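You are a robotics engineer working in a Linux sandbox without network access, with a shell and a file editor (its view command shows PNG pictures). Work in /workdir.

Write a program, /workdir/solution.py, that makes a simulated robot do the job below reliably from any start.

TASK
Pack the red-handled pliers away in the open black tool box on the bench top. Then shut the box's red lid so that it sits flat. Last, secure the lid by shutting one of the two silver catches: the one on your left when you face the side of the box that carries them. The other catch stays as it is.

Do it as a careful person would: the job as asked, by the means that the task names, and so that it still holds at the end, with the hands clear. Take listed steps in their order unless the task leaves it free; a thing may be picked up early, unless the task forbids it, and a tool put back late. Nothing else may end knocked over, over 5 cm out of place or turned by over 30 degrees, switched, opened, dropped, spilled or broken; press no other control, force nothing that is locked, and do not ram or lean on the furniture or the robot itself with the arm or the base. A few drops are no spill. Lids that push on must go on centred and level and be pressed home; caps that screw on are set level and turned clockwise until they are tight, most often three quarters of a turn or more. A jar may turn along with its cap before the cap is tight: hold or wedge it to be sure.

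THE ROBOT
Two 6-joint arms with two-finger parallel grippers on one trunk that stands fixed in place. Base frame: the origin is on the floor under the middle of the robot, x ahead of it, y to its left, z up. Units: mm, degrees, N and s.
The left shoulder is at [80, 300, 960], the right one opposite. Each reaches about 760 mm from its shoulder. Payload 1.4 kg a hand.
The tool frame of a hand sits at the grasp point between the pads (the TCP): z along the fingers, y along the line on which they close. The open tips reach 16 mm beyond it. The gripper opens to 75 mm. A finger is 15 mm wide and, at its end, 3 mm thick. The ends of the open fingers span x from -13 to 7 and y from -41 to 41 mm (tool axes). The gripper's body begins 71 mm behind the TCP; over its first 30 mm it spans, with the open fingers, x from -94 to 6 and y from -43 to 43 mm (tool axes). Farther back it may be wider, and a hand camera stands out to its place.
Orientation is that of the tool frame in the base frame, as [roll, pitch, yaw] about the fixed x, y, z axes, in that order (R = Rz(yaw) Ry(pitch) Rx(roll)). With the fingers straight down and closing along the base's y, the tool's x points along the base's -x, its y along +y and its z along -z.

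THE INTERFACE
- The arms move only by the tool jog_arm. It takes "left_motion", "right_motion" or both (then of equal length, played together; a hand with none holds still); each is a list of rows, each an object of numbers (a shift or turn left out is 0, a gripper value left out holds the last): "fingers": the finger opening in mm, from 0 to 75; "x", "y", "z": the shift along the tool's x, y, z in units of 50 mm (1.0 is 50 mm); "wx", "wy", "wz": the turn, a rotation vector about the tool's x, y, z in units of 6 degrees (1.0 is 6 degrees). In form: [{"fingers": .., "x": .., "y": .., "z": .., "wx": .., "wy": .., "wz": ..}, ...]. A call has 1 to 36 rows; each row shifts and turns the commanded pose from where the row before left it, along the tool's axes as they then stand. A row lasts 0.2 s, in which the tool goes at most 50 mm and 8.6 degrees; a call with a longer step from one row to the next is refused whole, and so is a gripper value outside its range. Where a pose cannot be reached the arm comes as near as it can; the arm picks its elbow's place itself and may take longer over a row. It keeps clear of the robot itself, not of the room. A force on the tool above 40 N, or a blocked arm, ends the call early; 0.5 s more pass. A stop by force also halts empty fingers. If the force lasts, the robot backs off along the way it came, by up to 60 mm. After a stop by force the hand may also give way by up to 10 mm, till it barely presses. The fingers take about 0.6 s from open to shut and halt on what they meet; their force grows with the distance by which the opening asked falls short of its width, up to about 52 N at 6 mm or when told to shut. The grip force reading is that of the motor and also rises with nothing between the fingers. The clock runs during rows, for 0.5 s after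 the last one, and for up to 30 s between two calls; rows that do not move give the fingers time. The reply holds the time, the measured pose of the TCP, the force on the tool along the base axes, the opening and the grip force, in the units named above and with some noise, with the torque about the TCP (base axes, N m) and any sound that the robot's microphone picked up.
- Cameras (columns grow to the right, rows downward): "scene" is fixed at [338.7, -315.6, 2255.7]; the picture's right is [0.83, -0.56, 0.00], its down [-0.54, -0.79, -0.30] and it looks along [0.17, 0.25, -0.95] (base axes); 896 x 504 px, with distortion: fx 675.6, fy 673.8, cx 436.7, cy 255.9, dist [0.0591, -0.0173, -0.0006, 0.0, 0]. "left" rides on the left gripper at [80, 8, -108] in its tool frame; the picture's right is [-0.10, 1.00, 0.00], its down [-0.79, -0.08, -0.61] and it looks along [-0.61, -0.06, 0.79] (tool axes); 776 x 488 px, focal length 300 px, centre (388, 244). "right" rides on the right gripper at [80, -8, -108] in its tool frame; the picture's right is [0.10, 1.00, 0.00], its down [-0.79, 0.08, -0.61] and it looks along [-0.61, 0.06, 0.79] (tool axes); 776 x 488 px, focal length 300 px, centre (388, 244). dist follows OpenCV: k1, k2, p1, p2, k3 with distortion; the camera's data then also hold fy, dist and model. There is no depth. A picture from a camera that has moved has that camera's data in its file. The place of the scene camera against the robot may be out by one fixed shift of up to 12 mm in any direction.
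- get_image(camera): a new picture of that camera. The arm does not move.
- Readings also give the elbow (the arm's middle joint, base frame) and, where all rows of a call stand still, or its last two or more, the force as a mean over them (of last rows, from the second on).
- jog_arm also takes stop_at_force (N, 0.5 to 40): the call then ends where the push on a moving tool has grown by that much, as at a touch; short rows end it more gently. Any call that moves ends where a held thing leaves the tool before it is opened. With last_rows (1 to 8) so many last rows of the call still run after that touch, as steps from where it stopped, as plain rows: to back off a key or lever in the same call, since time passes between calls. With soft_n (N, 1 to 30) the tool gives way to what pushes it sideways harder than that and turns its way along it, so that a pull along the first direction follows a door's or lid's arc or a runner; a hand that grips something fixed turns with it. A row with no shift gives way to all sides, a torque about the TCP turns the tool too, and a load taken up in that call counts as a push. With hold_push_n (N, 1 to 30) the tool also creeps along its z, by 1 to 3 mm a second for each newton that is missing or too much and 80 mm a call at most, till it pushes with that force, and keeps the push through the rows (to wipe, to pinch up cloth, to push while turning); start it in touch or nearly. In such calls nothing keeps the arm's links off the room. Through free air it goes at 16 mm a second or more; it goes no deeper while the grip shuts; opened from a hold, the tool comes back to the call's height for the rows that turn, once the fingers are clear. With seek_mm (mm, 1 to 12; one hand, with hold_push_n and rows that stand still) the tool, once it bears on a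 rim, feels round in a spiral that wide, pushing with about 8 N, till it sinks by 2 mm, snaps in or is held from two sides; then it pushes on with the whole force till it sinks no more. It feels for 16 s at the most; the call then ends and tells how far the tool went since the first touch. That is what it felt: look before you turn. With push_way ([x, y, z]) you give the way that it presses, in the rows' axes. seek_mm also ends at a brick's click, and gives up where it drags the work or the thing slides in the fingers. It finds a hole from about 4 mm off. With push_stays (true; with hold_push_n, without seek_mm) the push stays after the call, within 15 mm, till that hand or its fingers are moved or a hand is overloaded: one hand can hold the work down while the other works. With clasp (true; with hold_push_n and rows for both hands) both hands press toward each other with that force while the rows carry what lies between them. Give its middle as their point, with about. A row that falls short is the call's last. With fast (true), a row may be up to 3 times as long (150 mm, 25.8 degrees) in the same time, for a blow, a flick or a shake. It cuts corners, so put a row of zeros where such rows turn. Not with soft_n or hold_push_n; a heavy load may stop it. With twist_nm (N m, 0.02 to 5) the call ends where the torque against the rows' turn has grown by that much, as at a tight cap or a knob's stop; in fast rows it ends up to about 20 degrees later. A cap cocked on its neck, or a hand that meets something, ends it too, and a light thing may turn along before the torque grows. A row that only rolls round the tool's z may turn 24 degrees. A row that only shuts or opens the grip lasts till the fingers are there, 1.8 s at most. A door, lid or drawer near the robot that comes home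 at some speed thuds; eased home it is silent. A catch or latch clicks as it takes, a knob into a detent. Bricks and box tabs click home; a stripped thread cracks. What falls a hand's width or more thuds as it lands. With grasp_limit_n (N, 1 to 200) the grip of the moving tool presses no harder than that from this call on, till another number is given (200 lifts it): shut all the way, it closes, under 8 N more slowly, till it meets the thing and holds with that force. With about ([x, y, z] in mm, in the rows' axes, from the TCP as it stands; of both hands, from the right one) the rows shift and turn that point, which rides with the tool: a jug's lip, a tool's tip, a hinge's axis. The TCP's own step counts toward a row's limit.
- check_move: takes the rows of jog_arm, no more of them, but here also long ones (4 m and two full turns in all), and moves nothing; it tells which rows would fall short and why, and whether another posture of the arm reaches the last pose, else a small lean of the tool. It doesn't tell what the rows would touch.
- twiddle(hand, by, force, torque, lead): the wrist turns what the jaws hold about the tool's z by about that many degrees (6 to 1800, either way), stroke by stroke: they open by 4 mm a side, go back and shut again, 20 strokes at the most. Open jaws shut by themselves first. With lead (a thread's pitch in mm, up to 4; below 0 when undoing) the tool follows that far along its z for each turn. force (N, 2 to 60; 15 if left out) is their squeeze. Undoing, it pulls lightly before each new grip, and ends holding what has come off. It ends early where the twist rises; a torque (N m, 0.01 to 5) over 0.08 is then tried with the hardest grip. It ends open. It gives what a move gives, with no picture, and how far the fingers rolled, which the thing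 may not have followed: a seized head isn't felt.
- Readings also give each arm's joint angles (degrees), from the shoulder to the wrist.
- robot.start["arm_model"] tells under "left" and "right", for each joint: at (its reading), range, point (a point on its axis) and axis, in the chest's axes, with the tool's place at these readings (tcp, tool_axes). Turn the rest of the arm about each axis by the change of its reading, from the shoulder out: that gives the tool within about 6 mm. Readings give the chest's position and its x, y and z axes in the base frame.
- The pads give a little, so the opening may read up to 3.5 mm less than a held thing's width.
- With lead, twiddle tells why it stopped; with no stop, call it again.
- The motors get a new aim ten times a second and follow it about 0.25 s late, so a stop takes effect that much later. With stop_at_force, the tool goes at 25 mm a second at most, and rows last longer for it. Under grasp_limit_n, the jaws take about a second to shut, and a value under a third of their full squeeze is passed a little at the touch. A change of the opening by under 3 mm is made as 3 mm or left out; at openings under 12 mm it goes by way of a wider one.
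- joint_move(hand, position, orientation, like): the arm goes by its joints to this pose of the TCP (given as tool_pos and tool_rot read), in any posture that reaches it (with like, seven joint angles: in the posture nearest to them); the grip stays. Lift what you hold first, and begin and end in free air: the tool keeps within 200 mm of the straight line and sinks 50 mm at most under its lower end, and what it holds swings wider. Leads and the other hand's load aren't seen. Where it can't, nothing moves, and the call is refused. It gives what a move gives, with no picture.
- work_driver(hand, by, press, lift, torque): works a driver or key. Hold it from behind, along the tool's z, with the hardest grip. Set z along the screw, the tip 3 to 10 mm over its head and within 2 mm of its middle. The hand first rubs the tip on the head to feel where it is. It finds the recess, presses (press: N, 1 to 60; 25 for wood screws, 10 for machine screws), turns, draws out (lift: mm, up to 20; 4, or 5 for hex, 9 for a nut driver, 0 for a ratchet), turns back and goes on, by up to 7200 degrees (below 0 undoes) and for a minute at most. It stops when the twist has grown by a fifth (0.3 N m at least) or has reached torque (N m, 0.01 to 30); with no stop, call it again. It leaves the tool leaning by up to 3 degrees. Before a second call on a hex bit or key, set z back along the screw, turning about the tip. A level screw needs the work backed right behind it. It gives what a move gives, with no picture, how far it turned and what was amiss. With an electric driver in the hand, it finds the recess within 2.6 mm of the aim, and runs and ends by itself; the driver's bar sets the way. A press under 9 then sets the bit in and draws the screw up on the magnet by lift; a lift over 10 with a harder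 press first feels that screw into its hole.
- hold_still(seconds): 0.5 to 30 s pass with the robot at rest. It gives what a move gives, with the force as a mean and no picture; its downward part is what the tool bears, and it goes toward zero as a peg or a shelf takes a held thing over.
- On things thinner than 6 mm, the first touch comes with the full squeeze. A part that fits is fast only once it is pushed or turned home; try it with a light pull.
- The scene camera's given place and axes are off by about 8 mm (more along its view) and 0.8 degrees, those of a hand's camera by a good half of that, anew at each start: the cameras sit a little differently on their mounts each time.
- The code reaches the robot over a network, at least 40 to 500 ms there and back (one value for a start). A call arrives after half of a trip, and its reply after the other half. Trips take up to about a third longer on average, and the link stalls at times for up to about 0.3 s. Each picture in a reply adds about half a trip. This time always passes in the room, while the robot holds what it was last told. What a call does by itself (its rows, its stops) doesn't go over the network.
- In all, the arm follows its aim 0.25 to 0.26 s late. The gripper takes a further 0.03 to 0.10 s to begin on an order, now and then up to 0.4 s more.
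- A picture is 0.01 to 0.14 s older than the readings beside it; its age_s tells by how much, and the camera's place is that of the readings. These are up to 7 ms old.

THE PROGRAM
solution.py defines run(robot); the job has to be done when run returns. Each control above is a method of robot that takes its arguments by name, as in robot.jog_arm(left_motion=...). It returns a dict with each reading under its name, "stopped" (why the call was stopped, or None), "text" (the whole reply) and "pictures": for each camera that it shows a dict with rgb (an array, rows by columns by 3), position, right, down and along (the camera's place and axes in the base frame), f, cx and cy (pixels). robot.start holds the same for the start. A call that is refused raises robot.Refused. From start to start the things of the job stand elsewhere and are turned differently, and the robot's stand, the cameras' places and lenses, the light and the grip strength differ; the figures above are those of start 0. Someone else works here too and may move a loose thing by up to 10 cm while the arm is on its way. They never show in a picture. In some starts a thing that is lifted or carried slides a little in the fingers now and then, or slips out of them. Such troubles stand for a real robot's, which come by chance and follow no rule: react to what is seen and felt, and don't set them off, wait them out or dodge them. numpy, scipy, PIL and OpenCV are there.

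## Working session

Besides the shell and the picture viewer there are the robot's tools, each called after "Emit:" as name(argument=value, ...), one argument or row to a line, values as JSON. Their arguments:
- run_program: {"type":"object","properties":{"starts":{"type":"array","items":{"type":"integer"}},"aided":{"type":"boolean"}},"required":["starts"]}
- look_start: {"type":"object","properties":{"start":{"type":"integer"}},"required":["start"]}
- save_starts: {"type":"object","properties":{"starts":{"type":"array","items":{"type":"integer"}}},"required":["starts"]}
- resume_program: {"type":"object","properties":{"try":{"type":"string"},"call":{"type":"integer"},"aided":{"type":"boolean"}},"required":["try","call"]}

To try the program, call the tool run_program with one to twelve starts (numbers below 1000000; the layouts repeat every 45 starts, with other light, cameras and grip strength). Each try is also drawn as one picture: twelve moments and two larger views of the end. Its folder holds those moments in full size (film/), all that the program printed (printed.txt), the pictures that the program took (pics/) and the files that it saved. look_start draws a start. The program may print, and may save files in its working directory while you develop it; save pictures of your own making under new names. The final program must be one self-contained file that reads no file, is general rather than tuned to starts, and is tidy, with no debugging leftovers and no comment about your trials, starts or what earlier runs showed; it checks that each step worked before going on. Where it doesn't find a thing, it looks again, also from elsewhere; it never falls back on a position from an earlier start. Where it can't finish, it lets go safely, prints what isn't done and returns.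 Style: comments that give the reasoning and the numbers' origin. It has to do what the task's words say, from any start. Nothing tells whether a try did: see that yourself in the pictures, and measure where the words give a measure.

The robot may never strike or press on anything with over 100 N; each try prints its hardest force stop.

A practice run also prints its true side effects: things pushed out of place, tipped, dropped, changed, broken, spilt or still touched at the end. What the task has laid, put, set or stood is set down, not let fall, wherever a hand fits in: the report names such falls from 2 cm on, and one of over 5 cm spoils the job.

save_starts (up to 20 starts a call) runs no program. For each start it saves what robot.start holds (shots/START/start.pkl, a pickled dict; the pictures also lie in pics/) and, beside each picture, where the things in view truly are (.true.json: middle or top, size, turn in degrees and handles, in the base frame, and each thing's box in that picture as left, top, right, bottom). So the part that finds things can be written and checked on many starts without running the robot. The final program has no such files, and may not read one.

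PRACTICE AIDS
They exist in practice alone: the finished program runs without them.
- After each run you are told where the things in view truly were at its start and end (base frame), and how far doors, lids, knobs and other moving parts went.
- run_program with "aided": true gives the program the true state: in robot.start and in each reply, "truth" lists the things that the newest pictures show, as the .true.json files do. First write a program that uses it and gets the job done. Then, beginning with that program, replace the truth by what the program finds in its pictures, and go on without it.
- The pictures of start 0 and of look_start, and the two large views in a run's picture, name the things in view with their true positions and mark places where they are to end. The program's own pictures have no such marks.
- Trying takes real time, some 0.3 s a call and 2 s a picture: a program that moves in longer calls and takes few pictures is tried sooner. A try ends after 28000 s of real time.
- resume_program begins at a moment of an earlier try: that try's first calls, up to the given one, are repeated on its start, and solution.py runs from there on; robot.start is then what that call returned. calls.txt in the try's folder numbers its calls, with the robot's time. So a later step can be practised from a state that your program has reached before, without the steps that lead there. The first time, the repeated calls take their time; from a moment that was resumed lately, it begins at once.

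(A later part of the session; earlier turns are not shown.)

```bash
cd /workdir && cat src/3_rig.py src/4_sight.py
```

```text
# ---------------------------------------------------------------- what the robot knows
# The fingertips lie up to 20 mm from where the motors read them, and the cameras are not
# quite where they are said to be. One Kalman filter therefore estimates, from every picture,
# the places of the things together with the joints' offsets and the cameras' errors.

BOX, PLIERS, SCENE = slice(0, 3), slice(3, 6), slice(6, 12)
OFFSETS = {'left': slice(12, 18), 'right': slice(24, 30)}
MOUNT = {'left': slice(18, 24), 'right': slice(30, 36)}
OFFSET_SPREAD = np.array([0.7, 0.8, 1.0, 2.2, 2.2, 2.2])    # adds up to the stated 2 to 6 degrees at the hand
MOUNT_SPREAD = np.array([4.5, 4.5, 7, 0.45, 0.45, 0.45])    # a good half of the scene camera's stated errors
SCENE_SPREAD = np.array([10, 10, 14, 0.7, 0.7, 0.7])
FRICTION = np.array([0.15, 0.42, 0.38, 0.42, 0.3, 0.27])    # a little under the degrees by which each joint trails


def lying(place, height):
    """The pose of a thing that lies at place = (x, y, yaw)."""
    place = np.asarray(place, float)
    return shift(place[..., 0], place[..., 1], height) @ turn('z', place[..., 2])


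def box_pose(x):
    return lying(x[BOX], BENCH)


class Belief:
    def __init__(self, x, covariance):
        self.x, self.covariance = x, covariance

    def reset(self, part, value, spread):
        """A belief in which this part is known only so roughly, as after a thing was moved."""
        x, covariance = self.x.copy(), self.covariance.copy()
        x[part] = value
        covariance[part, :] = covariance[:, part] = 0
        covariance[part, part] = np.diag(np.square(spread))
        return Belief(x, covariance)

    def loosen(self, part, spread):
        """A belief in which this part may have drifted by so much."""
        covariance = self.covariance.copy()
        covariance[part, part] += np.diag(np.square(spread))
        return Belief(self.x, covariance)

    def observe(self, view, outline, relative, slack, width, screens=(), bend=lambda d, points: points):
        """Match an outline whose pose in the camera's frame is relative(x), give or take slack (mm, degrees).

        A seventh parameter is left to bend it. Returns the match and the belief that follows from it."""
        expected = relative(self.x)
        slope = slopes(lambda x: difference(expected, relative(x)), self.x)
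        root = np.linalg.cholesky(slope @ self.covariance @ slope.T + np.diag(np.repeat(slack, 3) ** 2))
        match = Match(view, outline, lambda d: expected @ displacement(d[..., :6] @ root.T), bend, 7, width, screens)
        gain = self.covariance @ slope.T @ np.linalg.inv(root).T
        learnt = np.eye(6) - np.linalg.inv(np.eye(7) + match.information)[:6, :6]
        return match, Belief(self.x + gain @ match.d[:6], self.covariance - gain @ learnt @ gain.T)


class Rig:
    """The robot, moved and read in true coordinates as far as the belief knows them."""

    def __init__(self, robot):
        self.robot, self.reading, self.clicked = robot, robot.start, False
        arm = np.r_[OFFSET_SPREAD, MOUNT_SPREAD]
        self.belief = Belief(np.zeros(36), np.diag(np.r_[np.ones(6), SCENE_SPREAD, arm, arm] ** 2))
        self.mount = {hand: inverse(self.read_pose(hand)) @ given_pose(robot.start['pictures'][hand]) for hand in SIDE}
        self.command = {hand: self.read_angles(hand) for hand in SIDE}
        self.lag = {hand: np.zeros(6) for hand in SIDE}
        self.bias = {hand: np.zeros(6) for hand in SIDE}
        self.astray = {hand: False for hand in SIDE}
        self.load = {hand: None for hand in SIDE}   # the pliers' pose in the tool's frame, while it holds them

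    def read_pose(self, hand):
        pose = shift(*self.reading[hand + '_tool_pos'])
        pose[:3, :3] = Rotation.from_euler('xyz', self.reading[hand + '_tool_rot'], degrees=True).as_matrix()
        return pose

    def read_angles(self, hand):
        """From the tool's pose, which is read more finely than the joints are."""
        return joints(hand, self.read_pose(hand))[0]

    def angles(self, hand):
        return self.read_angles(hand) + self.belief.x[OFFSETS[hand]]

    def tool(self, hand):
        return tool_pose(hand, self.angles(hand))

    def opening(self, hand):
        return self.reading[hand + '_width']

    def holds(self, hand):
        return self.load[hand] is not None

    def picture(self, camera):
        """A new view, and the camera's pose as a function of the filter's state."""
        view = View(self.robot.get_image(camera=camera)['pictures'][camera])
        if camera == 'scene':
            def pose(x):
                return view.given @ displacement(x[SCENE])
        else:
            q = joints(camera, view.given @ inverse(self.mount[camera]))[0]

            def pose(x):
                return tool_pose(camera, q + x[OFFSETS[camera]]) @ self.mount[camera] @ displacement(x[MOUNT[camera]])
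        view.pose, view.pose_for = pose(self.belief.x), pose
        for hand in SIDE:
            for centres, radii in arm_parts(hand, self.angles(hand), self.opening(hand))[:4 if hand == camera else None]:
                view.hide_balls(centres, radii, 6)
        if camera in SIDE:      # the fingers' square roots, which loom large so near the lens
            width = self.opening(camera) / 2 + 27
            view.hide(carry(self.tool(camera), corners((-40, -width, -72), (6, width, -62))), 6)
        return view

    def learn_mount(self, hand, views):
        """The fingers stand still in their camera's pictures, and stay dark where all else is bright at times."""
        view = View(self.robot.start['pictures'][hand])
        view.maps = np.min([view.maps] + [v.maps for v in views], 0)
        match, belief = self.belief.observe(view, fingers_outline(self.opening(hand)),
                                            lambda x: inverse(self.mount[hand] @ displacement(x[MOUNT[hand]])), (0.4, 0.1), 2)
        if match.share > 0.8:
            self.belief = belief
        return match.share > 0.8

    def jog(self, motions, **options):
        """Play rows, given for each hand that moves; False if the robot stopped short."""
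        return self.note(self.robot.jog_arm(**{hand + '_motion': rows for hand, rows in motions.items()}, **options))

    def note(self, reading):
        self.reading = reading
        self.clicked = self.clicked or 'click' in reading['text'].partition('heard:')[2]
        for hand in SIDE:
            if self.opening(hand) < 9:      # the pliers are nowhere thinner than 13 mm, so they have slipped out
                self.load[hand] = None
            if reading['stopped'] or hand + ' hand out of reach' in reading['text']:
                self.lose_aim(hand)         # a stop leaves both aims where the tools have got to
        return not reading['stopped'] and 'out of reach' not in reading['text']

    def lose_aim(self, hand):
        self.command[hand], self.lag[hand], self.bias[hand] = self.read_angles(hand), np.zeros(6), np.zeros(6)
        self.astray[hand] = True

    def fix_aim(self, hand):
        """Rows are steps from the aim, which a stop leaves unknown by the joints' sag. A joint move sets it outright."""
        self.lose_aim(hand)
        command = self.command[hand] + give(hand, self.angles(hand), PLIERS_WEIGHT * self.holds(hand))
        pose = tool_pose(hand, command)
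        turned = Rotation.from_matrix(pose[:3, :3]).as_euler('xyz', degrees=True)
        with contextlib.suppress(self.robot.Refused):       # as at the very end of the arm's reach
            if self.note(self.robot.joint_move(hand=hand, position=pose[:3, 3].tolist(), orientation=turned.tolist(),
                                               like=list(self.reading[hand + '_joint angles']))):
                self.command[hand], self.astray[hand] = command, False

    def grip(self, hand, opening, force=200):
        self.jog({hand: [{'fingers': float(opening)}, {}, {}]}, grasp_limit_n=force)
        return self.opening(hand)

    def aim(self, hand, commands, pace=30):
        """Lead the motors through these joint angles at so many mm a row; False if the robot stopped short."""
        commands = np.vstack([self.command[hand], np.clip(commands, JOINT_LOW, JOINT_HIGH)])
        fine = resample(commands, np.linspace(0, 1, 20 * len(commands)))
        poses = tool_pose(hand, fine)
        steps = difference(poses[:-1], poses[1:])
        cost = np.r_[0, np.cumsum(np.maximum(length(steps[:, :3]) / pace, length(steps[:, 3:]) / min(7, pace / 3)) + 1e-9)]
        count = int(cost[-1]) + 2
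        marks = np.r_[0, np.linspace(0.4 / count, 1 - 0.4 / count, count), 1] * cost[-1]    # short first and last rows
        rows = rows_through(hand, resample(fine, np.interp(marks, cost, np.linspace(0, 1, len(fine))))) + [{}]
        # The offsets change a little with the posture.
        self.belief = self.belief.loosen(OFFSETS[hand], OFFSET_SPREAD * np.sqrt(cost[-1] * pace / 25000))
        for first in range(0, len(rows), 36):
            if not self.jog({hand: rows[first:first + 36]}):
                return False
        self.command[hand] = commands[-1]
        return True

    def squeeze(self, forces):
        """Hands that already touch something push harder by these forces, and ease off again.

        It is all one call, so that the pushes rise and fall together and none outlasts it."""
        shares = np.r_[np.linspace(0, 1, 7), 1, np.linspace(1, 0, 7)][:, None]
        return self.jog({hand: rows_through(hand, self.command[hand] + shares * give(hand, self.angles(hand), force))
                         for hand, force in forces.items()})

    def follow(self, hand, path, pace=30, push=(0, 0, 0)):
        """Go through these true joint angles, leading each joint by its friction; push is a force (N) at each."""
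        commands, last = [], self.angles(hand)
        for q, force in zip(path, np.broadcast_to(push + PLIERS_WEIGHT * self.holds(hand), (len(path), 3))):
            self.lag[hand] = np.clip(self.lag[hand] + 3 * (q - last), -FRICTION, FRICTION)
            commands.append(q - self.belief.x[OFFSETS[hand]] + self.bias[hand] + self.lag[hand] + give(hand, q, force))
            last = q
        return self.aim(hand, commands, pace)

    def settle(self, hand, tool, tolerance=2.0):
        """In free air, work off what the soft joints are short of the place they were last sent to."""
        for _ in range(4):
            miss = tool[:3, 3] - self.tool(hand)[:3, 3]
            if length(miss) < tolerance:
                break
            # The elbow sticks and then jumps by a degree, so the other joints do most of it.
            slope = slopes(lambda q: tool_pose(hand, q)[:3, 3], self.angles(hand))
            shares = slope.T * np.array([1, 1, 0.4, 3, 3, 0])[:, None]
            step = 0.9 * shares @ np.linalg.solve(slope @ shares + np.eye(3), miss)
            lag = np.clip(self.lag[hand] + 3 * step, -FRICTION, FRICTION)
            command = self.command[hand] + step + lag - self.lag[hand]
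            self.bias[hand], self.lag[hand] = self.bias[hand] + step, lag
            self.aim(hand, [command], 8)

    def line(self, hand, tool, pace=10, push=(0, 0, 0)):
        """Straight to a pose."""
        here = self.tool(hand)
        poses = here @ displacement(np.linspace(0, 1, 9)[1:, None] * difference(here, tool))
        return self.follow(hand, joints(hand, poses)[0], pace, push)

    def place(self, hand, tool, tolerance=2.0):
        """Straight to a pose in free air, and exactly."""
        self.line(hand, tool)
        self.settle(hand, tool, tolerance)


def resample(points, shares):
    return np.stack([np.interp(shares, np.linspace(0, 1, len(points)), column) for column in points.T], -1)


def rows_through(hand, commands):
    poses = tool_pose(hand, commands)
    steps = difference(poses[:-1], poses[1:]) / (50, 50, 50, 6, 6, 6)
    return [dict(zip(('x', 'y', 'z', 'wx', 'wy', 'wz'), step.tolist())) for step in steps]


# ---------------------------------------------------------------- finding the things

CELL = 4.0      # of a map of the bench within the right arm's reach, at the height of flat things
CELLS = np.stack(np.meshgrid(np.arange(420, 920, CELL), np.arange(-760, 200, CELL), BENCH + 6, indexing='ij'), -1)[:, :, 0]


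class Sight(Rig):
    """Keeps track of the box, the pliers and what lies about them."""

    def __init__(self, robot):
        super().__init__(robot)
        self.lid, self.box_known = LID_OPEN, False
        self.spread, self.pliers_known = 0.0, False
        self.clutter = np.zeros(CELLS.shape[:2], bool)

    @property
    def box(self):
        return box_pose(self.belief.x)

    @property
    def pliers(self):
        return lying(self.belief.x[PLIERS], BENCH + PLIERS_HEIGHT)

    def box_blocks(self):
        return (body_blocks(self.box) + lid_block(self.box, self.lid) + lid_fittings(self.box, self.lid)
                + catch_block(self.box, LEFT_CATCH) + catch_block(self.box, RIGHT_CATCH))

    def look(self, camera):
        """Take a picture, and bring the belief up to date by the box's outline in it."""
        view = self.picture(camera)
        tries = [self.match_box(view, self.belief)] if self.box_known else []
        if not tries or (tries[0][0].seen > 60 and tries[0][0].share < 0.55):
            # Not where it was, or not seen yet. A place elsewhere has to fit clearly better.
            tries += [self.match_box(view, self.belief.reset(BOX, place, (25, 25, 7))) for place in self.box_guesses(view)]
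        scores = [match.found * (1.3 if self.box_known and i == 0 else 1) for i, (match, _) in enumerate(tries)]
        view.has_box = False
        if tries:
            match, belief = tries[int(np.argmax(scores))]
            if match.found >= 25 and match.share >= 0.5:
                self.belief, self.box_known, view.has_box = belief, True, True
                view.pose = view.pose_for(belief.x)
        return view

    def box_stayed(self, hand):
        """A last look before the hand closes in. It refines the box's place, unless someone has moved that altogether."""
        ends = [(-200, 0, 0), (200, 0, 0)]
        before = carry(self.box, ends)
        if not self.look(hand).has_box:
            self.look('scene')
        return length(carry(self.box, ends) - before).max() < 20

    def match_box(self, view, belief, lid=None):
        return belief.observe(view, lambda eye: box_outline(eye, self.lid if lid is None else lid),
                              lambda x: inverse(view.pose_for(x)) @ box_pose(x), (1.0, 0.2), 5)

    def fit_lid(self, camera):
        """Take a picture, and settle which of these angles the lid stands at: shut, ajar or open."""
        view = self.picture(camera)
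        tries = [self.match_box(view, self.belief, lid) + (lid,) for lid in (0, 6, 12, LID_OPEN)]
        match, belief, lid = max(tries, key=lambda t: t[0].found * t[0].share)
        if match.found < 40 or match.share < 0.55:
            return False
        self.belief, self.lid = belief, lid
        return True

    def box_guesses(self, view):
        """Places to try, from the large red patches: one of them is the lid."""
        lid_middle = carry(lid_frame(self.lid), [(0, 0, RIM + 35)])[0]
        for patch in red_patches(view)[:2]:
            x, y, _ = np.median(view.on_level(patch, BENCH + lid_middle[2]), 0)
            if len(patch) > 1500 and 400 < x < 1000 and abs(y) < 560:
                for yaw in range(-54, 55, 18):
                    yield (*((x, y) - carry(turn('z', yaw), [lid_middle])[0, :2]), yaw)

    def match_pliers(self, view, belief, pose, slack, spread):
        """As Belief.observe, for pliers at pose(x) that stand open by about so much; the match tells by how much."""
        match, belief = belief.observe(view, pliers_outline, lambda x: inverse(view.pose_for(x)) @ pose(x), slack, 3,
                                       self.box_blocks(), lambda d, points: spread_out(points, spread + 5 * d[..., 6]))
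        match.spread = max(0.0, spread + 5 * match.d[6])
        match.good = match.found >= 35 and match.share > 0.62
        return match, belief

    def pliers_guesses(self, view, height, inside):
        """Places and spreads to try, from each red patch that may be a handle."""
        lid = (self.box @ lid_frame(self.lid), (-212, -125, RIM - 12), (212, 116, LID_TOP + 12))
        for patch in red_patches(view):
            spots = view.on_level(patch, height)
            spots = spots[~behind(view.pose[:3, 3], spots, *lid)]
            if len(spots) < 0.7 * len(patch):
                continue
            x, y, _ = middle = (np.percentile(spots, 5, 0) + np.percentile(spots, 95, 0)) / 2
            in_box = block_distance(middle[None], *solid_box(self.box)[0])[0] < 0
            if in_box == inside and 440 < x < 950 and -750 < y < 450:
                # Its long axis gives that handle's direction, but not its sign, nor which handle it is.
                axis = np.linalg.eigh(np.cov(spots[:, :2].T))[1][:, 1]
                guesses = []
                for flip, side, spread in itertools.product((0, 180), (-1, 1), (0, 24)):
                    yaw = np.degrees(np.arctan2(axis[1], axis[0])) + flip + side * (spread / 2 + 3)
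                    handle = spread_out(np.array([(-35, 19 * side, 0)]), spread)
                    guesses.append(((*carry(lying((x, y, yaw), 0), -handle)[0, :2], yaw), spread))
                yield guesses

    def find_pliers(self, view, inside=False):
        """Search a view for the pliers, lying on the bench or else inside the box."""
        height = BENCH + PLIERS_HEIGHT + inside * BOX_FLOOR

        def attempt(belief, spread):
            return self.match_pliers(view, belief, lambda x: lying(x[PLIERS], height), (1.0, 0.5), spread)

        tries = []
        if self.pliers_known and not inside:
            tries.append(attempt(self.belief.loosen(PLIERS, (4, 4, 2)), self.spread))
            match = tries[0][0]     # where they are expected, less will do: from close by only part of them shows
            match.good = match.found >= 25 and match.share > 0.5
        for guesses in itertools.islice(self.pliers_guesses(view, height, inside), 4):
            if any(match.good and match.share > 0.8 for match, _ in tries):
                break
            tries += [attempt(self.belief.reset(PLIERS, place, (12, 12, 6)), spread) for place, spread in guesses]
        tries = [(match, belief) for match, belief in tries if match.good]
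        if tries:       # of those that fit about equally well, the earliest
            most = max(match.found for match, _ in tries)
            match, self.belief = next(pair for pair in tries if pair[0].found > 0.92 * most)
            self.spread, self.pliers_known = match.spread, True
            view.pose = view.pose_for(self.belief.x)
            self.note_clutter(view)
        return bool(tries)

    def note_clutter(self, view):
        """Map the sharp edges on the bench: those of other things, and its own. Stains and shadows are softer."""
        light, square = np.log(view.rgb + 15), np.ones((5, 5), np.uint8)
        sharp = (cv2.dilate(light, square) - cv2.erode(light, square)).max(-1) > 0.24
        hidden = cv2.dilate(view.hidden, square, iterations=10) > 0
        eye, points = view.pose[:3, 3], CELLS.reshape(-1, 3)
        pixels = view.project(points)
        seen = view.shows(pixels) & (sample(hidden[None], 0, pixels.round()) == 0) & (unit(eye - points)[:, 2] > 0.6)
        for frame, low, high in self.box_blocks() + solid_box(self.box):
            seen &= ~behind(eye, points, frame, np.subtract(low, 15), np.add(high, 15))
        self.clutter.flat[seen] = sample(sharp[None], 0, pixels[seen].round())
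        self.clutter.flat[length(points[:, None] - pliers_balls(self.pliers, self.spread)[0]).min(1) < 22] = False

    def free_room(self, points):
        """How far these points are, over the bench, from anything on that map. Hollows under 80 mm count as full."""
        near = ndimage.distance_transform_edt(np.pad(~self.clutter, 1)) * CELL <= 40
        room = 40 - ndimage.distance_transform_edt(near) * CELL
        return ndimage.map_coordinates(room, 1 + np.moveaxis(points - CELLS[0, 0], -1, 0)[:2] / CELL, order=1, mode='nearest')
```

```bash
cd /workdir && cat src/5_moves.py src/7_lid.py src/8_run.py
```

```text
# ---------------------------------------------------------------- moving about

def pointing(place, heading, tilt, roll=0.0):
    """A tool pose whose fingers lean from straight down toward a heading."""
    return shift(*np.moveaxis(place, -1, 0)) @ turn('z', heading) @ turn('y', -np.asarray(tilt)) @ DOWN @ turn('z', roll)


def bearing(hand, place):
    """The heading from a shoulder to a place."""
    return np.degrees(np.arctan2(place[..., 1] - 300 * SIDE[hand], place[..., 0] - 60))


def resting(hand):
    """Drawn back from the bench, out of the other arm's way and the scene camera's."""
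    return pointing(np.array([270, 340.0 * SIDE[hand], 1010]), 10 * SIDE[hand], 10)


class Mover(Sight):
    """Plans and drives collision-free moves."""

    def obstacles(self, hand):
        """All that a hand passes at a distance: flat things on the bench count as a 20 mm layer."""
        other = OTHER[hand]
        return (bench_block(20) + room_blocks(self.box) + self.box_blocks() + arm_blocks(other, self.angles(other))
                + ([(self.tool(other) @ self.load[other], (-88, -28, -8), (88, 28, 8))] if self.holds(other) else []))

    def balls(self, hand, q):
        return arm_balls(hand, q, self.opening(hand), self.load[hand])

    def over_bench(self, hand, q):
        """How far in from the bench's edge the carried pliers are: should they slip out, they must not reach the floor."""
        return (tool_pose(hand, q) @ self.load[hand])[..., 0, 3] - BENCH_EDGE if self.holds(hand) else np.inf

    def route(self, hand, goal, blocks):
        """A path of joint angles: straight, or bent as little as keeps 35 mm clear (less near its ends)."""
        start, t = self.angles(hand), np.linspace(0, 1, 21)[:, None]

        def path(bends):
            return start + t * (goal - start) + 3 * t * (1 - t) * ((1 - t) * bends[..., None, :6] + t * bends[..., None, 6:])

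        def room(bends):
            q = path(bends)
            return least(clearance(self.balls(hand, q), blocks), 35 + joint_room(q), 20 + self.over_bench(hand, q) / 3)

        bends = np.zeros(12)
        straight = room(bends)
        wanted = least(35, straight[0] - 2 + 120 * t[:, 0], straight[-1] - 2 + 120 * t[::-1, 0])
        if (straight < wanted).any():
            reach = np.tile([50, 70, 70, 70, 50, 50], 2)
            bends, _ = maximise(lambda b: np.minimum((room(b) - wanted).min(-1), 0) - 0.06 * length(b), -reach, reach, 120, 12)
            if (room(bends) < np.minimum(wanted - 2, 15)).any():
                raise Trouble('the %s arm has no clear way' % hand)
        return path(bends)

    def travel(self, hand, tool, pace=35):
        """Through free air to a pose. A slip in either hand stops the robot, but is no reason not to go on."""
        for _ in range(3):
            if self.astray[hand]:
                self.fix_aim(hand)
            self.bias[hand] = np.zeros(6)
            path = self.route(hand, joints(hand, tool)[0], self.obstacles(hand))
            if self.follow(hand, path[1:], pace) or length((self.tool(hand) - tool)[:3, 3]) < 20:
                return
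            if 'left the tool' not in (self.reading['stopped'] or ''):
                break
        raise Trouble('the %s arm was stopped on its way' % hand)

    def parked(self, hand):
        return length((self.tool(hand) - resting(hand))[:3, 3]) < 40

    def park(self, hand):
        if not self.parked(hand) and not self.holds(hand):
            self.travel(hand, resting(hand))

    def lift_off(self, hand):
        """Ease a push, then draw the fingers back along themselves."""
        clear = self.tool(hand) @ shift(z=-50)
        for _ in range(3):      # the robot stops once if it takes the lid for a held thing that slips
            if self.follow(hand, [self.angles(hand)], 12) and self.line(hand, clear):
                break

    def view_from(self, hand, target, eye, roll=0.0):
        """Look at a point from as near to eye as is safe, so that it shows above the fingers in the picture."""
        blocks = self.obstacles(hand)

        def score(q):
            camera = tool_pose(hand, q) @ self.mount[hand]
            sight = unit(carry(inverse(camera), [target])[..., 0, :])
            room = clearance(self.balls(hand, q), blocks)
            return (4 * np.minimum(room - 50, 0) - length(camera[..., :3, 3] - eye)
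                    - 400 * length(sight - unit(np.array([0, -0.36, 1]))) - 0.5 * np.abs(q[..., 5] - roll))

        q, _ = maximise(score, (-60, -30, 35, -70, 25, -100), (75, 90, 150, 75, 155, 100), 150)
        self.travel(hand, tool_pose(hand, q))
        return self.look(hand)

    def find_box(self):
        self.look('scene')
        for hand in SIDE:       # straight up and back is free, wherever the box is
            self.line(hand, shift(x=-20, z=110) @ self.tool(hand), 25)
        for _ in range(3):
            if self.look('scene').has_box:
                return
            for hand in SIDE:
                self.line(hand, resting(hand), 25)
                if self.look(hand).has_box:
                    return
        raise Trouble('the tool box was not found')

    def survey(self):
        """Look the scene over afresh, with both arms out of the picture."""
        for hand in SIDE:
            self.park(hand)
        self.belief = self.belief.loosen(BOX, (8, 8, 2))
        return self.look('scene')

    def calibrate(self, hand):
        """Views of the box from several sides, with the wrist turned differently, give the joints' offsets."""
        self.grip(hand, OPEN)
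        middle, side = carry(self.box, [(-40, 40, 110)])[0], SIDE[hand]
        eyes = [(340, 260 * side, 1200), (400, middle[1] + 80 * side, 1260), (480, middle[1] + 400 * side, 1180)]
        before, views = self.belief, []
        for round_ in range(3):
            views += [self.view_from(hand, middle, np.add(eye, (-40 * round_, 0, 40 * round_)), roll * (-1) ** round_)
                      for eye, roll in zip(eyes, (0, 40, -40))]
            # Go through them again, the clearest first, so that no doubtful one misleads the rest.
            self.belief = before
            mounted, left = self.learn_mount(hand, views), list(views)
            while left:
                tries = [self.match_box(view, self.belief) + (view,) for view in left]
                match, belief, view = max(tries, key=lambda t: t[0].found * t[0].share ** 3)
                if match.found < 40 or match.share < 0.6:
                    break
                self.belief = belief
                left.remove(view)
            if len(views) - len(left) >= 3 and (mounted or round_ == 2):
                return
        raise Trouble("the %s hand's camera does not find the tool box" % hand)


# ---------------------------------------------------------------- the lid

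LID_DEPTH, RAMP = LID_TOP - RIM, 23.0       # on a steeper ramp the lid slides off by itself


def lid_grip(box, plan, angle, back=0.0, ramp=0.0, opening=LID_DEPTH):
    """The tool astride the lid's near end: one pad on its top, one under its rim, the tips 19 mm in.

    The carry bar would be out of reach when the box is turned to the right."""
    y, first, last = np.moveaxis(plan, -1, 0)
    swing = last + (first - last) * angle / LID_OPEN
    return (box @ lid_frame(angle) @ shift(-199, y, RIM) @ turn('y', ramp) @ shift(3 - back, 0, opening / 2)
            @ turn('z', swing) @ turn('y', 90) @ turn('z', 90))


def plan_lid(box):
    others = bench_block(20) + room_blocks(box) + catch_block(box, LEFT_CATCH)

    def score(plan):
        rooms = []
        for angle, *rest in [(LID_OPEN, 55), (LID_OPEN,), (80,), (55,), (25,), (5, 0, RAMP, OPEN), (5, 45, RAMP, OPEN)]:
            q, room = joints('left', lid_grip(box, plan, angle, *rest))
            balls = arm_balls('left', q, OPEN)
            rooms += [room, clearance(balls, others), clearance(balls, lid_block(box, angle) + body_blocks(box), BEYOND_FINGERS)]
        return np.minimum(least(*rooms), 35) - 0.1 * np.abs(plan[:, 1:]).sum(1) - 0.05 * np.abs(plan[:, 0] + 50)

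    return maximise(score, (-65, -40, -40), (-10, 40, 40), 150)[0]


def take_lid(arms):
    plan = plan_lid(arms.box)
    arms.grip('left', OPEN)
    arms.travel('left', lid_grip(arms.box, plan, LID_OPEN, 55))
    if not arms.box_stayed('left'):
        raise Trouble('the box was moved')
    arms.place('left', lid_grip(arms.box, plan, LID_OPEN, 35))
    arms.line('left', lid_grip(arms.box, plan, LID_OPEN))
    if abs(arms.grip('left', 0, 10) - LID_DEPTH) > 9:
        raise Trouble('the hand got no hold on the lid')
    return plan


def lid_load(box, angle):
    """The force that bears the lid at that grip, going by the arm's sag under it. It is in balance at 70 degrees."""
    return 3.2 * np.cos(np.radians(np.asarray(angle)[..., None] + 20)) * (box @ lid_frame(angle))[..., :3, 2]


def lower_lid(arms, plan):
    """Lead the lid down until the lower finger is just above the rim, and draw that finger out.

    A level pad grips so well that it would drag the box along. Pitched down, it is a ramp."""
    angles = np.linspace(LID_OPEN, 22, 17)
    path, loads = joints('left', lid_grip(arms.box, plan, angles))[0], lid_load(arms.box, angles)
    for _ in range(3):      # after a stop, on from where the hand has got to
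        reached = length(path - arms.angles('left')).argmin()
        if arms.follow('left', path[reached:], 12, loads[reached:]) or arms.opening('left') < 10:
            break
    if arms.opening('left') < 10 or length(path - arms.angles('left')).argmin() < len(path) - 3:
        raise Trouble('the lid could not be led down')
    arms.grip('left', OPEN)
    for angle in (10, 13, 16):      # the lid's weight bends the fingers down by 2 or 3 degrees of these
        arms.line('left', lid_grip(arms.box, plan, angle, 0, RAMP, OPEN), 8, lid_load(arms.box, angle))
        arms.settle('left', lid_grip(arms.box, plan, angle, 0, RAMP, OPEN), 4)
        arms.line('left', lid_grip(arms.box, plan, angle, 45, RAMP, OPEN), 8, lid_load(arms.box, angle))
        if arms.grip('left', 0, 10) < 10:       # the fingers meet: they are out
            arms.lid = 0
            return
        arms.grip('left', OPEN)
    raise Trouble('a finger does not come out from under the lid')


def see_lid(arms):
    """Find out whether the lid is shut, ajar or open, by which outline fits a close view of the box's near end."""
    arms.belief = arms.belief.loosen(BOX, (8, 8, 2))
    for eye in ((-420, 120, 330), (-380, 260, 300), (-400, 0, 400)):
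        arms.view_from('left', *carry(arms.box, [(-130, 0, 120), eye]))
        if arms.fit_lid('left'):
            return arms.lid
    raise Trouble('the lid cannot be made out')


def shut_lid(arms):
    if see_lid(arms) == LID_OPEN:
        lower_lid(arms, take_lid(arms))
        see_lid(arms)
    if arms.lid != 0:
        raise Trouble('the lid does not lie flat')
    arms.clicked = False        # only what is heard from now on can be the catch


# ---------------------------------------------------------------- the catch
# The catch takes up to 40 N to click home, but the box slides under a few. So the left hand
# pushes back just as hard from behind, and a little downward, which adds to the bench's friction.

HOLD_WAY, SEAT_PUSH, SEAT_OPENING = np.array([0, -0.87, -0.5]), np.array([0, -2.0, -4.0]), 50.0
CATCH_TAB = 63.0        # from the pivot; the catch ends at 70
MOST_PUSH = 34.0        # the robot stops at a reading of 40 N, and the joints' friction adds to that


def shut_box_blocks(box):
    return bench_block(20) + room_blocks(box) + body_blocks(box) + lid_block(box, 0)


def seat(box, plan):
    """The tool astride the lid's back edge, one fingertip on its top and one on its back, where neither can slip."""
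    x, slant, lean = np.moveaxis(plan, -1, 0)
    between_tips = shift(x, HINGE[0] - SEAT_OPENING / 2 * np.cos(np.radians(slant)), LID_TOP - SEAT_OPENING / 2 * np.sin(np.radians(slant)))
    return box @ between_tips @ turn('x', -slant) @ turn('y', -lean) @ DOWN @ shift(z=-16)


def plan_hold(box):
    """A stiff posture for the left hand, about opposite the catch."""
    others, force = shut_box_blocks(box) + lid_fittings(box, 0), MOST_PUSH * box[:3, :3] @ HOLD_WAY

    def score(plan):
        rooms = []
        for back in (45, 0):
            q, room = joints('left', seat(box, plan) @ shift(z=-back))
            balls = arm_balls('left', q, SEAT_OPENING)
            rooms += [room - 5, clearance(balls, others, BEYOND_FINGERS), 20 + 2 * clearance(balls, others, BEYOND_TIPS)]
        bend = give('left', q, force)
        return np.minimum(least(*rooms, 15 + joint_room(q + bend)), 20) - 0.5 * length(bend) - 0.1 * np.abs(plan[:, 0] - LEFT_CATCH)

    return maximise(score, (-170, 25, -20), (-100, 50, 65), 200)[0]


def hold_box(arms):
    plan = plan_hold(arms.box)
    arms.grip('left', SEAT_OPENING)
    arms.travel('left', seat(arms.box, plan) @ shift(z=-45))
    if not arms.box_stayed('left'):
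        raise Trouble('the box was moved')
    arms.place('left', seat(arms.box, plan) @ shift(z=-10), 3)
    arms.line('left', seat(arms.box, plan), 8, arms.box[:3, :3] @ SEAT_PUSH)
    if length(difference(seat(arms.box, plan), arms.tool('left'))[1:3]) > 15:
        raise Trouble('the lid is not felt where it would lie if it were flat')


def catch_touch(box, plan, angle, depth=0.0, radius=46.0):
    """The tool with its shut fingertips on the catch's outer face, while that stands at this angle."""
    heading, tilt, roll, last_heading, last_tilt = np.moveaxis(plan, -1, 0)
    share = np.clip(angle / CATCH_OPEN, 0, 1)
    place = carry(catch_frame(LEFT_CATCH, angle), [(0, depth - 15 - TIP_RADIUS, radius)])[0]
    tip = pointing(place, last_heading + share * (heading - last_heading), last_tilt + share * (tilt - last_tilt), roll)
    return box @ tip @ inverse(TIP)


def plan_catch(box, others):
    def score(plan):
        rooms = []
        for angle, depth, back in [(90, -20, 60), (90, -20, 0), (60, 0, 0), (30, 0, 0), (0, 0, 50), (0, 0, 0)]:
            q, room = joints('right', catch_touch(box, plan, angle, depth) @ shift(z=-back))
            balls = arm_balls('right', q, 0)
            rooms += [room, 10 + clearance(balls, others), 10 + 2 * clearance(balls, catch_block(box, LEFT_CATCH, angle), BEYOND_TIPS)]
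        bend = give('right', q, MOST_PUSH * box[:3, 1])
        square_on = catch_touch(box, plan, 0)[:, :3, 2] @ box[:3, 1]
        return np.minimum(least(*rooms, 15 + joint_room(q + bend)), 25) + 40 * square_on - length(bend)

    # The camera can stand out to either side of the hand, and the two cases lie far apart.
    tries = [maximise(score, (50, 50, roll - 90, 30, 50), (100, 95, roll + 90, 100, 95), 120) for roll in (-90, 90)]
    return max(tries, key=lambda found: found[1])[0]


def raise_catch(arms, plan):
    """From below, the right fingertips swing the catch up against its keeper. Its pivot's friction keeps it there."""
    arms.grip('right', 0)
    arms.travel('right', catch_touch(arms.box, plan, CATCH_OPEN, -20) @ shift(z=-60))
    arms.look('right')
    arms.line('right', catch_touch(arms.box, plan, CATCH_OPEN, -20))
    arms.follow('right', [joints('right', catch_touch(arms.box, plan, angle))[0] for angle in np.linspace(CATCH_OPEN, 4, 13)], 8)
    arms.line('right', catch_touch(arms.box, plan, 4, -14))


def press_catch(arms, plan):
    """Push on the catch's free end, harder each time, until it clicks."""
    way, touch, aim = arms.box[:3, 1], catch_touch(arms.box, plan, 4, -3, CATCH_TAB), CATCH_TAB
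    for _ in range(4):      # leverage counts, so a touch that comes out low or high is made again
        arms.line('right', catch_touch(arms.box, plan, 4, -16, aim))
        arms.line('right', catch_touch(arms.box, plan, 4, -3, aim), 5, 1.5 * way)
        miss = (touch - arms.tool('right'))[2, 3]
        if abs(miss) < 2.5:
            break
        aim += 0.8 * miss
    arms.follow('right', [arms.angles('right')], 8, 5 * way)
    for push in (15, 21, MOST_PUSH):
        if arms.clicked or length((arms.tool('right') - touch)[:3, 3]) > 25:
            break
        if not arms.squeeze({'left': arms.box[:3, :3] @ (push * HOLD_WAY - SEAT_PUSH), 'right': (push - 5) * way}):
            break


def shut_catch(arms):
    if not arms.clicked:
        hold_box(arms)
        others = shut_box_blocks(arms.box) + catch_block(arms.box, RIGHT_CATCH) + arm_blocks('left', arms.angles('left'))
        plan = plan_catch(arms.box, others)
        raise_catch(arms, plan)
        press_catch(arms, plan)
    if not arms.clicked:
        raise Trouble('the catch did not click home')


# ---------------------------------------------------------------- the job

def get_ready(arms):
    arms.find_box()
    for hand in SIDE:
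        arms.park(OTHER[hand])
        arms.calibrate(hand)


def stand_clear(arms):
    """Draw back from whatever the hands are at, the one that pushes first. A hand with the pliers keeps them."""
    for hand in ('right', 'left'):
        if not arms.parked(hand) and not arms.holds(hand):
            if arms.reading[hand + '_grip_force'] > 5 and arms.opening(hand) > 9:
                arms.grip(hand, OPEN)
            arms.lift_off(hand)
    for hand in ('right', 'left'):
        arms.park(hand)


def attempt(arms, step, *more):
    """Carry out a step; what went wrong, if anything."""
    try:
        step(arms, *more)
    except (Trouble, arms.robot.Refused) as trouble:
        return str(trouble)


STEPS = [(get_ready, 'finding the tool box'), (pack_pliers, 'packing the pliers'),
         (shut_lid, 'shutting the lid'), (shut_catch, 'shutting the left catch')]


def run(robot):
    arms = Mover(robot)
    for i, (step, _) in enumerate(STEPS):
        for _ in range(4):      # each step takes up its work from whatever state it finds
            trouble = attempt(arms, step)
            if not trouble:
                break
            if arms.box_known:
                attempt(arms, stand_clear)
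                attempt(arms, Mover.survey)
        else:
            print('Not done: %s; %s.' % (', '.join(name for _, name in STEPS[i:]), trouble))
            break
    for hand in filter(arms.holds, SIDE):
        if attempt(arms, put_back, hand) or arms.holds(hand):
            print('The %s hand still has the pliers, as it found no place to set them down.' % hand)
    if arms.box_known and attempt(arms, stand_clear):
        print('The hands are not drawn back.')
```

```bash
cd /workdir && cat src/6_pliers.py
```

```text
# ---------------------------------------------------------------- picking up the pliers

PAD = shift(-2, 0, 9)       # where the pads meet the pliers while the fingertips stand on the bench
HANDLES, JAWS = -32.0, 58.0
ENOUGH_ROOM = 12.0          # twice the error with which a hand is placed
# A grasp is (x, heading, tilt, lean): the fingers close across the pliers at x, and slant along them by tilt.
# Between these places the pliers taper and slip out. A sideways lean gains reach, but lifts one fingertip.
GRASPS = np.array([(x, heading, tilt, lean) for x, most in ((HANDLES - 14, 4), (HANDLES + 6, 4), (JAWS, 10))
                   for heading, tilt, lean in itertools.product((0, 180), (0, 12, 24, 32, 38, 43), (0, -most, most))], float)


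def grasp(x, heading, tilt, lean=0.0):
    """The tool in the pliers' frame."""
    return shift(x) @ turn('x', lean) @ turn('z', heading) @ turn('y', -tilt) @ DOWN @ inverse(PAD)


def grasp_opening(x, spread):
    return np.minimum(pliers_width(x, spread) + 26, OPEN)


def hover(tool):
    """The fingertips some 25 mm above anything flat, and a little drawn back, which saves reach."""
    return shift(z=26) @ tool @ shift(z=-16)


def touch_down(arms, hand, tool):
    """From just above, until the fingertips or their load bear lightly on what is under them. False if that is too high up."""
    arms.line(hand, tool, 8)
    if (arms.tool(hand) - tool)[2, 3] > 35:
        return False
    arms.load[hand] = None
    arms.follow(hand, [arms.angles(hand)], 8, (0, 0, -2.5))
    return True


def rate_grasps(arms, pliers, spread, cost):
    """The room that each of GRASPS leaves, and its merit. One with a high cost is only a last resort."""
    x, _, tilt, lean = GRASPS.T
    tool, spread = pliers[..., None, :, :] @ grasp(*GRASPS.T), np.asarray(spread)[..., None]
    opening, blocks = grasp_opening(x, spread), room_blocks(arms.box) + arms.box_blocks()
    rooms = [2.5 * (opening - pliers_width(x, spread)) - 25]
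    for pose in (tool, hover(tool)):
        q, room = joints('right', pose)
        balls = arm_balls('right', q, OPEN)
        rooms += [room, clearance(balls, blocks), 8 + clearance(balls, bench_block(14), BEYOND_FINGERS)]
    tips = least(*[arms.free_room((tool @ shift(0, side * (opening / 2 + 2), 9))[..., :3, 3]) for side in (-1, 1)])
    room = least(*rooms, 3 + np.maximum(tips, 0), np.maximum(30 - 3 * cost, 4))
    return room, np.minimum(room, 24) - 0.5 * cost - 0.08 * np.abs(tilt - 38) - 0.4 * np.abs(lean)


def still_there(arms):
    """A last close look. It refines the pliers' place, unless someone has moved them altogether."""
    before = pliers_balls(arms.pliers, arms.spread)[0]
    return arms.find_pliers(arms.look('right')) and length(pliers_balls(arms.pliers, arms.spread)[0] - before).max() < 22


def pick_up(arms, plan):
    arms.grip('right', grasp_opening(plan[0], arms.spread))
    arms.travel('right', hover(arms.pliers @ grasp(*plan)))
    if not still_there(arms):
        return False
    tool = arms.pliers @ grasp(*plan)
    arms.place('right', hover(tool), 2.5)
    touch_down(arms, 'right', tool)
    if abs(arms.grip('right', 0) - pliers_width(plan[0])) < 6:
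        arms.load['right'], arms.spread = inverse(grasp(*plan[:3])), 0.0
    else:
        arms.grip('right', grasp_opening(plan[0], arms.spread))
    arms.line('right', hover(tool))
    return arms.holds('right')


# ---------------------------------------------------------------- drawing the pliers within reach
# Far off, the hand can only close crosswise to the arm. Pliers that lie otherwise, or are hemmed in,
# are first swung round with the shut fingertips. A push from outside also shuts their handles.

SWINGS = np.array(list(itertools.product((-1, 1), (-66, -46, -22, 8, 36, 60), (20, 40, 65, 95))), float)    # side, x, mm
POSTURES = np.array(list(itertools.product((0, -25, 18, 35), (0, 25, 40, 48, 53, 57), (0, -45, 45, -65, 65, -90, 90))), float)


def swung(pliers, swing, share):
    """The pliers after this share of a push square on their side. A thing that slides on a table turns about the
    point r^2 / d beyond its centre of friction (x = 10), where d is the push's lever and r its support's radius."""
    side, x, distance = np.moveaxis(swing, -1, 0)
    centre = 10 - 52 ** 2 / (x - 10)
    return pliers @ shift(centre) @ turn('z', -side * np.degrees(share * distance / (x - centre))) @ shift(-centre)


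def hook(pliers, spread, swing, posture, share):
    """The tool at this share of a swing; at 0 it is still clear of the pliers."""
    (side, x, _), (veer, tilt, roll) = np.moveaxis(swing, -1, 0), np.moveaxis(posture, -1, 0)
    start, now = pliers @ shift(x), swung(pliers, swing, share)
    heading = bearing('right', start[..., :3, 3]) + veer
    # Fingers that slant across the pliers meet them before their tips do.
    fingers = pointing(np.zeros(3), heading, tilt)[..., :3, 2]
    slant = np.maximum(side * (fingers * now[..., :3, 1]).sum(-1) / -fingers[..., 2], 0)
    aside = pliers_width(x) / 2 + 4 + 10 * slant if share else pliers_width(x, spread) / 2 + 13 + 6 * slant
    return pointing((now @ shift(x, side * aside, TIP_RADIUS - PLIERS_HEIGHT))[..., :3, 3], heading, tilt, roll) @ inverse(TIP)


def plan_swing(arms, cost, merit_now):
    """The swing that leaves the best grasp, or comes nearest to one, and shoves the pliers against nothing. None if none helps."""
    blocks, rooms = room_blocks(arms.box) + arms.box_blocks(), []
    tools = [hook(arms.pliers, arms.spread, SWINGS[:, None], POSTURES, share) for share in (0, 0.5, 1)]
    for tool in tools + [hover(tools[0])]:
        q, room = joints('right', tool)
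        balls = arm_balls('right', q, 0)
        rooms += [room, clearance(balls, blocks), 8 + clearance(balls, bench_block(16), BEYOND_FINGERS)]
    room = least(*rooms)
    landing = arms.free_room((tools[0] @ TIP)[..., :3, 3])
    ease = 4 * np.minimum(room - 16, 0) + 3 * np.minimum(landing - 12, 0) - np.abs(POSTURES) @ (0.03, 0.05, 0.01)

    poses = np.stack([swung(arms.pliers, SWINGS, share) for share in np.linspace(0, 1, 7)])
    centres, radii = pliers_balls(poses)
    intrusion = np.maximum(0, -least((arms.free_room(centres) - radii - 3).min(-1), poses[..., 0, 3] - BENCH_EDGE - 45,
                                     clearance((centres, radii), solid_box(arms.box)) - 12))
    merit = rate_grasps(arms, poses[-1], arms.spread * (SWINGS[:, 1] > 0), cost)[1].max(-1)
    gain = merit - 6 * np.sqrt(np.maximum(ENOUGH_ROOM - merit, 0)) - 0.8 * np.minimum(merit, 0)
    value = (gain - 3 * (intrusion.max(0) - intrusion[0]) - 0.04 * SWINGS[:, 2])[:, None] + ease
    value[(room < 4) | (merit < merit_now + 3)[:, None]] = -np.inf
    swing, posture = np.unravel_index(value.argmax(), value.shape)
    return (SWINGS[swing], POSTURES[posture]) if np.isfinite(value.max()) else None


def nudge(arms, plan):
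    def tool(share):
        return hook(arms.pliers, arms.spread, *plan, share)

    arms.grip('right', 0)
    arms.travel('right', hover(tool(0)))
    arms.settle('right', hover(tool(0)), 3)
    touch_down(arms, 'right', tool(0))
    level = shift(z=(arms.tool('right') - tool(0))[2, 3].clip(-6, 6))
    arms.follow('right', [joints('right', level @ tool(share))[0] for share in np.linspace(0.1, 1, 10)], 8, (0, 0, -2.5))
    arms.follow('right', [arms.angles('right')], 8)
    arms.line('right', hover(arms.tool('right')))
    after = swung(arms.pliers, plan[0], 1)
    arms.belief = arms.belief.reset(PLIERS, (*after[:2, 3], np.degrees(np.arctan2(after[1, 0], after[0, 0]))), (15, 15, 10))


# ---------------------------------------------------------------- laying the pliers down

def box_floor(arms):
    return arms.box @ shift(z=BOX_FLOOR)


def plan_lay(arms, hand, load, spot):
    """Joint angles at which this hand has the pliers lying near a spot, and the room that they leave."""
    blocks, level = room_blocks(arms.box) + arms.box_blocks(), spot[2, 3]
    opening = grasp_opening(inverse(load)[0, 3], 0) - 8

    def lowered(plan):
        x, y, veer, tilt, roll = np.moveaxis(plan, -1, 0)
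        place = (spot @ shift(x, y))[..., :3, 3]
        tool = pointing(place, bearing(hand, place) + veer, tilt, roll)
        tips = carry(tool, [(0, side * (opening / 2 - 7), 11) for side in (-1, 1)]), TIP_RADIUS
        lowest = least(*[(centres[..., 2] - radii).min(-1) for centres, radii in (pliers_balls(tool @ load), tips)])
        return shift(z=level - lowest) @ tool

    def rate(plan):
        tool = lowered(plan)
        q, room = joints(hand, tool)
        balls = arm_balls(hand, q, opening, load)
        room = least(room + 2, clearance(balls, blocks), 12 + clearance(balls, bench_block(level - BENCH), BEYOND_FINGERS), 24)
        # One end may touch first. Their middle then has this far to sink; 20 mm would count as a fall.
        sink = (tool @ load @ shift(12))[..., 2, 3] - level - PLIERS_HEIGHT
        return room - 0.2 * sink - 2 * np.maximum(sink - 16, 0)

    plan, room = maximise(rate, (-70, -50, -35, 30, -60), (30, 50, 35, 62, 60), 250, 12)
    return joints(hand, lowered(plan))[0], room


def plan_descent(arms, hand, bottom):
    """A path of joint angles from above the box's rim down to the angles bottom."""
    blocks, t = room_blocks(arms.box) + arms.box_blocks(), np.linspace(1, 0, 9)[:, None]

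    def score(top):
        q = bottom + t[:-1] * (top[:, None] - bottom)
        balls = arms.balls(hand, q)
        rising = clearance(balls, bench_block(BOX_FLOOR)) + 30 - 110 * t[:-1, 0]
        on_the_way = least(clearance(balls, blocks) + 5 - 15 * t[:-1, 0], rising, joint_room(q), arms.over_bench(hand, q)).min(-1)
        above = clearance(arms.balls(hand, top), solid_box(arms.box))
        return least(on_the_way, above - 5, 2 * (top[:, 2] - 20), 25) - 0.02 * length(top - bottom)

    top, _ = maximise(score, bottom - (15, 50, 15, 60, 25, 25), bottom + (15, 0, 50, 30, 25, 25), 150, 12)
    return bottom + t * (top - bottom)


def lay_down(arms, hand, spot):
    box, path = arms.box, plan_descent(arms, hand, plan_lay(arms, hand, arms.load[hand], spot)[0])
    arms.travel(hand, tool_pose(hand, path[0]), 25)
    if not arms.holds(hand) or not arms.box_stayed(hand):
        return
    tools = arms.box @ inverse(box) @ tool_pose(hand, path)
    path, opening = joints(hand, tools)[0], min(arms.opening(hand) + 18, OPEN)
    arms.place(hand, tools[0], 4)
    if arms.follow(hand, path[1:-1], 12) and touch_down(arms, hand, tools[-1]):
        # In a slack grip the pliers turn and sink till they lie flat, however they have slid on the way.
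        arms.grip(hand, 0, 2)
        arms.grip(hand, opening)
    reached = min(length(path - arms.angles(hand)).argmin(), len(path) - 2)
    arms.follow(hand, path[reached::-1], 12)
    if arms.holds(hand):
        raise Trouble('the hand does not get down far enough to let go')


def put_back(arms, hand):
    """If the job is given up: onto the bench in front of the catches, which both arms reach."""
    lay_down(arms, hand, shift(620, arms.box[1, 3] - 270, BENCH))


# ---------------------------------------------------------------- from hand to hand
# The pliers lie within the right arm's reach only, but often only the left arm reaches the box's floor.

def plan_handover(arms):
    """The room that it leaves, here and in the box; the right tool's pose; the face of the pliers that the left comes from, and its grasp."""
    load, held = arms.load['right'], inverse(arms.load['right'])
    blocks, plans = bench_block(20) + room_blocks(arms.box) + arms.box_blocks() + solid_box(arms.box), []
    for face in (0, 180):       # the hands meet in a V on the same face, or side by side on opposite faces
        taking = grasp(JAWS if held[0, 3] < 0 else HANDLES, face + 180 * (held[0, 0] < 0), 40) @ shift(z=4)

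        def score(q):
            giver = tool_pose('right', q)
            taker, rooms = giver @ load @ turn('x', face) @ taking, [arms.over_bench('right', q) - 25]
            for giver_back, taker_back in ((0, 70), (0, 0), (60, 0)):
                right, right_room = joints('right', giver @ shift(z=-giver_back))
                left, left_room = joints('left', taker @ shift(z=-taker_back))
                balls = arm_balls('right', right, OPEN, load if taker_back else None), arm_balls('left', left, OPEN)
                rooms += [gap(*balls), least(right_room, left_room, clearance(balls[0], blocks), clearance(balls[1], blocks)) - 10]
            return least(*rooms, 30) - 0.02 * (giver[:, 2, 3] - 1050)

        q, room = maximise(score, (-60, -10, 30, -80, 10, -110), (10, 80, 140, 80, 170, 110), 120, 12)
        in_box = plan_lay(arms, 'left', inverse(taking), box_floor(arms))[1]
        plans.append((min(room - 4, in_box), tool_pose('right', q), face, taking))
    return max(plans, key=lambda plan: plan[0] - plan[2] / 90)


def see_load(arms):
    """The left camera measures how the pliers sit in the right hand, since they may have slid."""
    view, q, load = arms.picture('left'), arms.read_angles('right'), arms.load['right']
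    match, belief = arms.match_pliers(view, arms.belief, lambda x: tool_pose('right', q + x[OFFSETS['right']]) @ load, (4, 5), 0.0)
    if match.good:
        arms.belief = belief
        arms.load['right'] = inverse(arms.tool('right')) @ view.pose_for(belief.x) @ match.place(match.d)


def hand_over(arms, giver, face, taking):
    def taker():
        return arms.tool('right') @ arms.load['right'] @ turn('x', face) @ taking

    arms.grip('left', OPEN)
    arms.travel('right', giver, 25)
    for _ in range(3):
        if arms.holds('right'):
            arms.travel('left', taker() @ shift(z=-70))
        if not arms.holds('right'):
            return
        see_load(arms)
        tool = taker()
        arms.place('left', tool @ shift(z=-35), 3)
        arms.line('left', tool, 8)
        if abs(arms.grip('left', 0) - pliers_width(taking[0, 3])) < 6:
            arms.load = {'left': inverse(taking), 'right': None}
            for hand in SIDE:       # the weight passes from one soft arm to the other
                arms.follow(hand, [arms.angles(hand)], 8)
            arms.grip('right', OPEN)
            arms.line('right', arms.tool('right') @ shift(z=-60))
            arms.park('right')
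            return
        arms.grip('left', OPEN)
        arms.line('left', tool @ shift(z=-70))
    raise Trouble('the left hand does not get hold of the pliers')


# ---------------------------------------------------------------- packing the pliers

def see_on_bench(arms):
    """Find the pliers with the right hand's camera: where they were, where the scene camera has them, or anywhere within reach."""
    def look_at(place):
        eye = (shift(*place) @ turn('z', bearing('right', place)) @ shift(-130, 0, 240))[:3, 3]
        return arms.find_pliers(arms.view_from('right', place, eye))

    arms.park('left')
    if arms.pliers_known and look_at(arms.pliers[:3, 3]):
        return True
    if arms.find_pliers(arms.survey()) and look_at(arms.pliers[:3, 3]):
        return True
    return any(look_at(np.array([660, y, BENCH])) and look_at(arms.pliers[:3, 3]) for y in (-500, -300, -100))


def see_in_box(arms, hand):
    for eye in ((-200, -20, 360), (-120, -60, 400)):
        if arms.find_pliers(arms.view_from(hand, *carry(arms.box, [(-20, 0, 0), eye])), inside=True):
            return True
    return arms.find_pliers(arms.survey(), inside=True)


def rate_lays(arms):
    """How much room each of GRASPS would cost in the box. None does if the left hand can take the pliers there."""
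    left = plan_lay(arms, 'left', inverse(grasp(JAWS, 180, 40)), box_floor(arms))[1]
    if left > ENOUGH_ROOM:
        return np.zeros(len(GRASPS))
    rooms = np.array([plan_lay(arms, 'right', inverse(grasp(*plan)), box_floor(arms))[1] for plan in GRASPS[::3]])
    rooms = np.repeat(np.minimum(np.maximum(rooms, left), ENOUGH_ROOM + 4), 3)
    return rooms.max() - rooms


def take_pliers(arms):
    """Get the pliers into the right hand. False if they are nowhere on the bench."""
    cost, failures = rate_lays(arms), np.zeros(len(GRASPS))
    for _ in range(12):
        if not see_on_bench(arms):
            return False
        room, merit = rate_grasps(arms, arms.pliers, arms.spread, cost + 2.5 * failures)
        swing = plan_swing(arms, cost, merit.max()) if room.max() < ENOUGH_ROOM else None
        if swing:
            nudge(arms, swing)
            failures[:] = 0
        elif room.max() < 3:
            raise Trouble('the pliers lie where the hand cannot get at them')
        elif pick_up(arms, GRASPS[merit.argmax()]):
            return True
        else:
            failures += (GRASPS[:, :2] == GRASPS[merit.argmax(), :2]).all(1)
    raise Trouble('the hand gets no hold on the pliers')


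def pack_pliers(arms):
    for _ in range(6):
        if not any(map(arms.holds, SIDE)) and not take_pliers(arms):
            if see_in_box(arms, 'right'):       # they may have slipped out right over it
                return
            raise Trouble('the pliers were not found')
        if arms.holds('right'):
            room = plan_lay(arms, 'right', arms.load['right'], box_floor(arms))[1]
            if room < ENOUGH_ROOM:
                left_room, *handover = plan_handover(arms)
                if left_room > room + 2:
                    hand_over(arms, *handover)
        for hand in filter(arms.holds, SIDE):
            lay_down(arms, hand, box_floor(arms))
            if not arms.holds(hand) and see_in_box(arms, hand):
                arms.park('right')
                return
    raise Trouble('the pliers did not get into the box')
```

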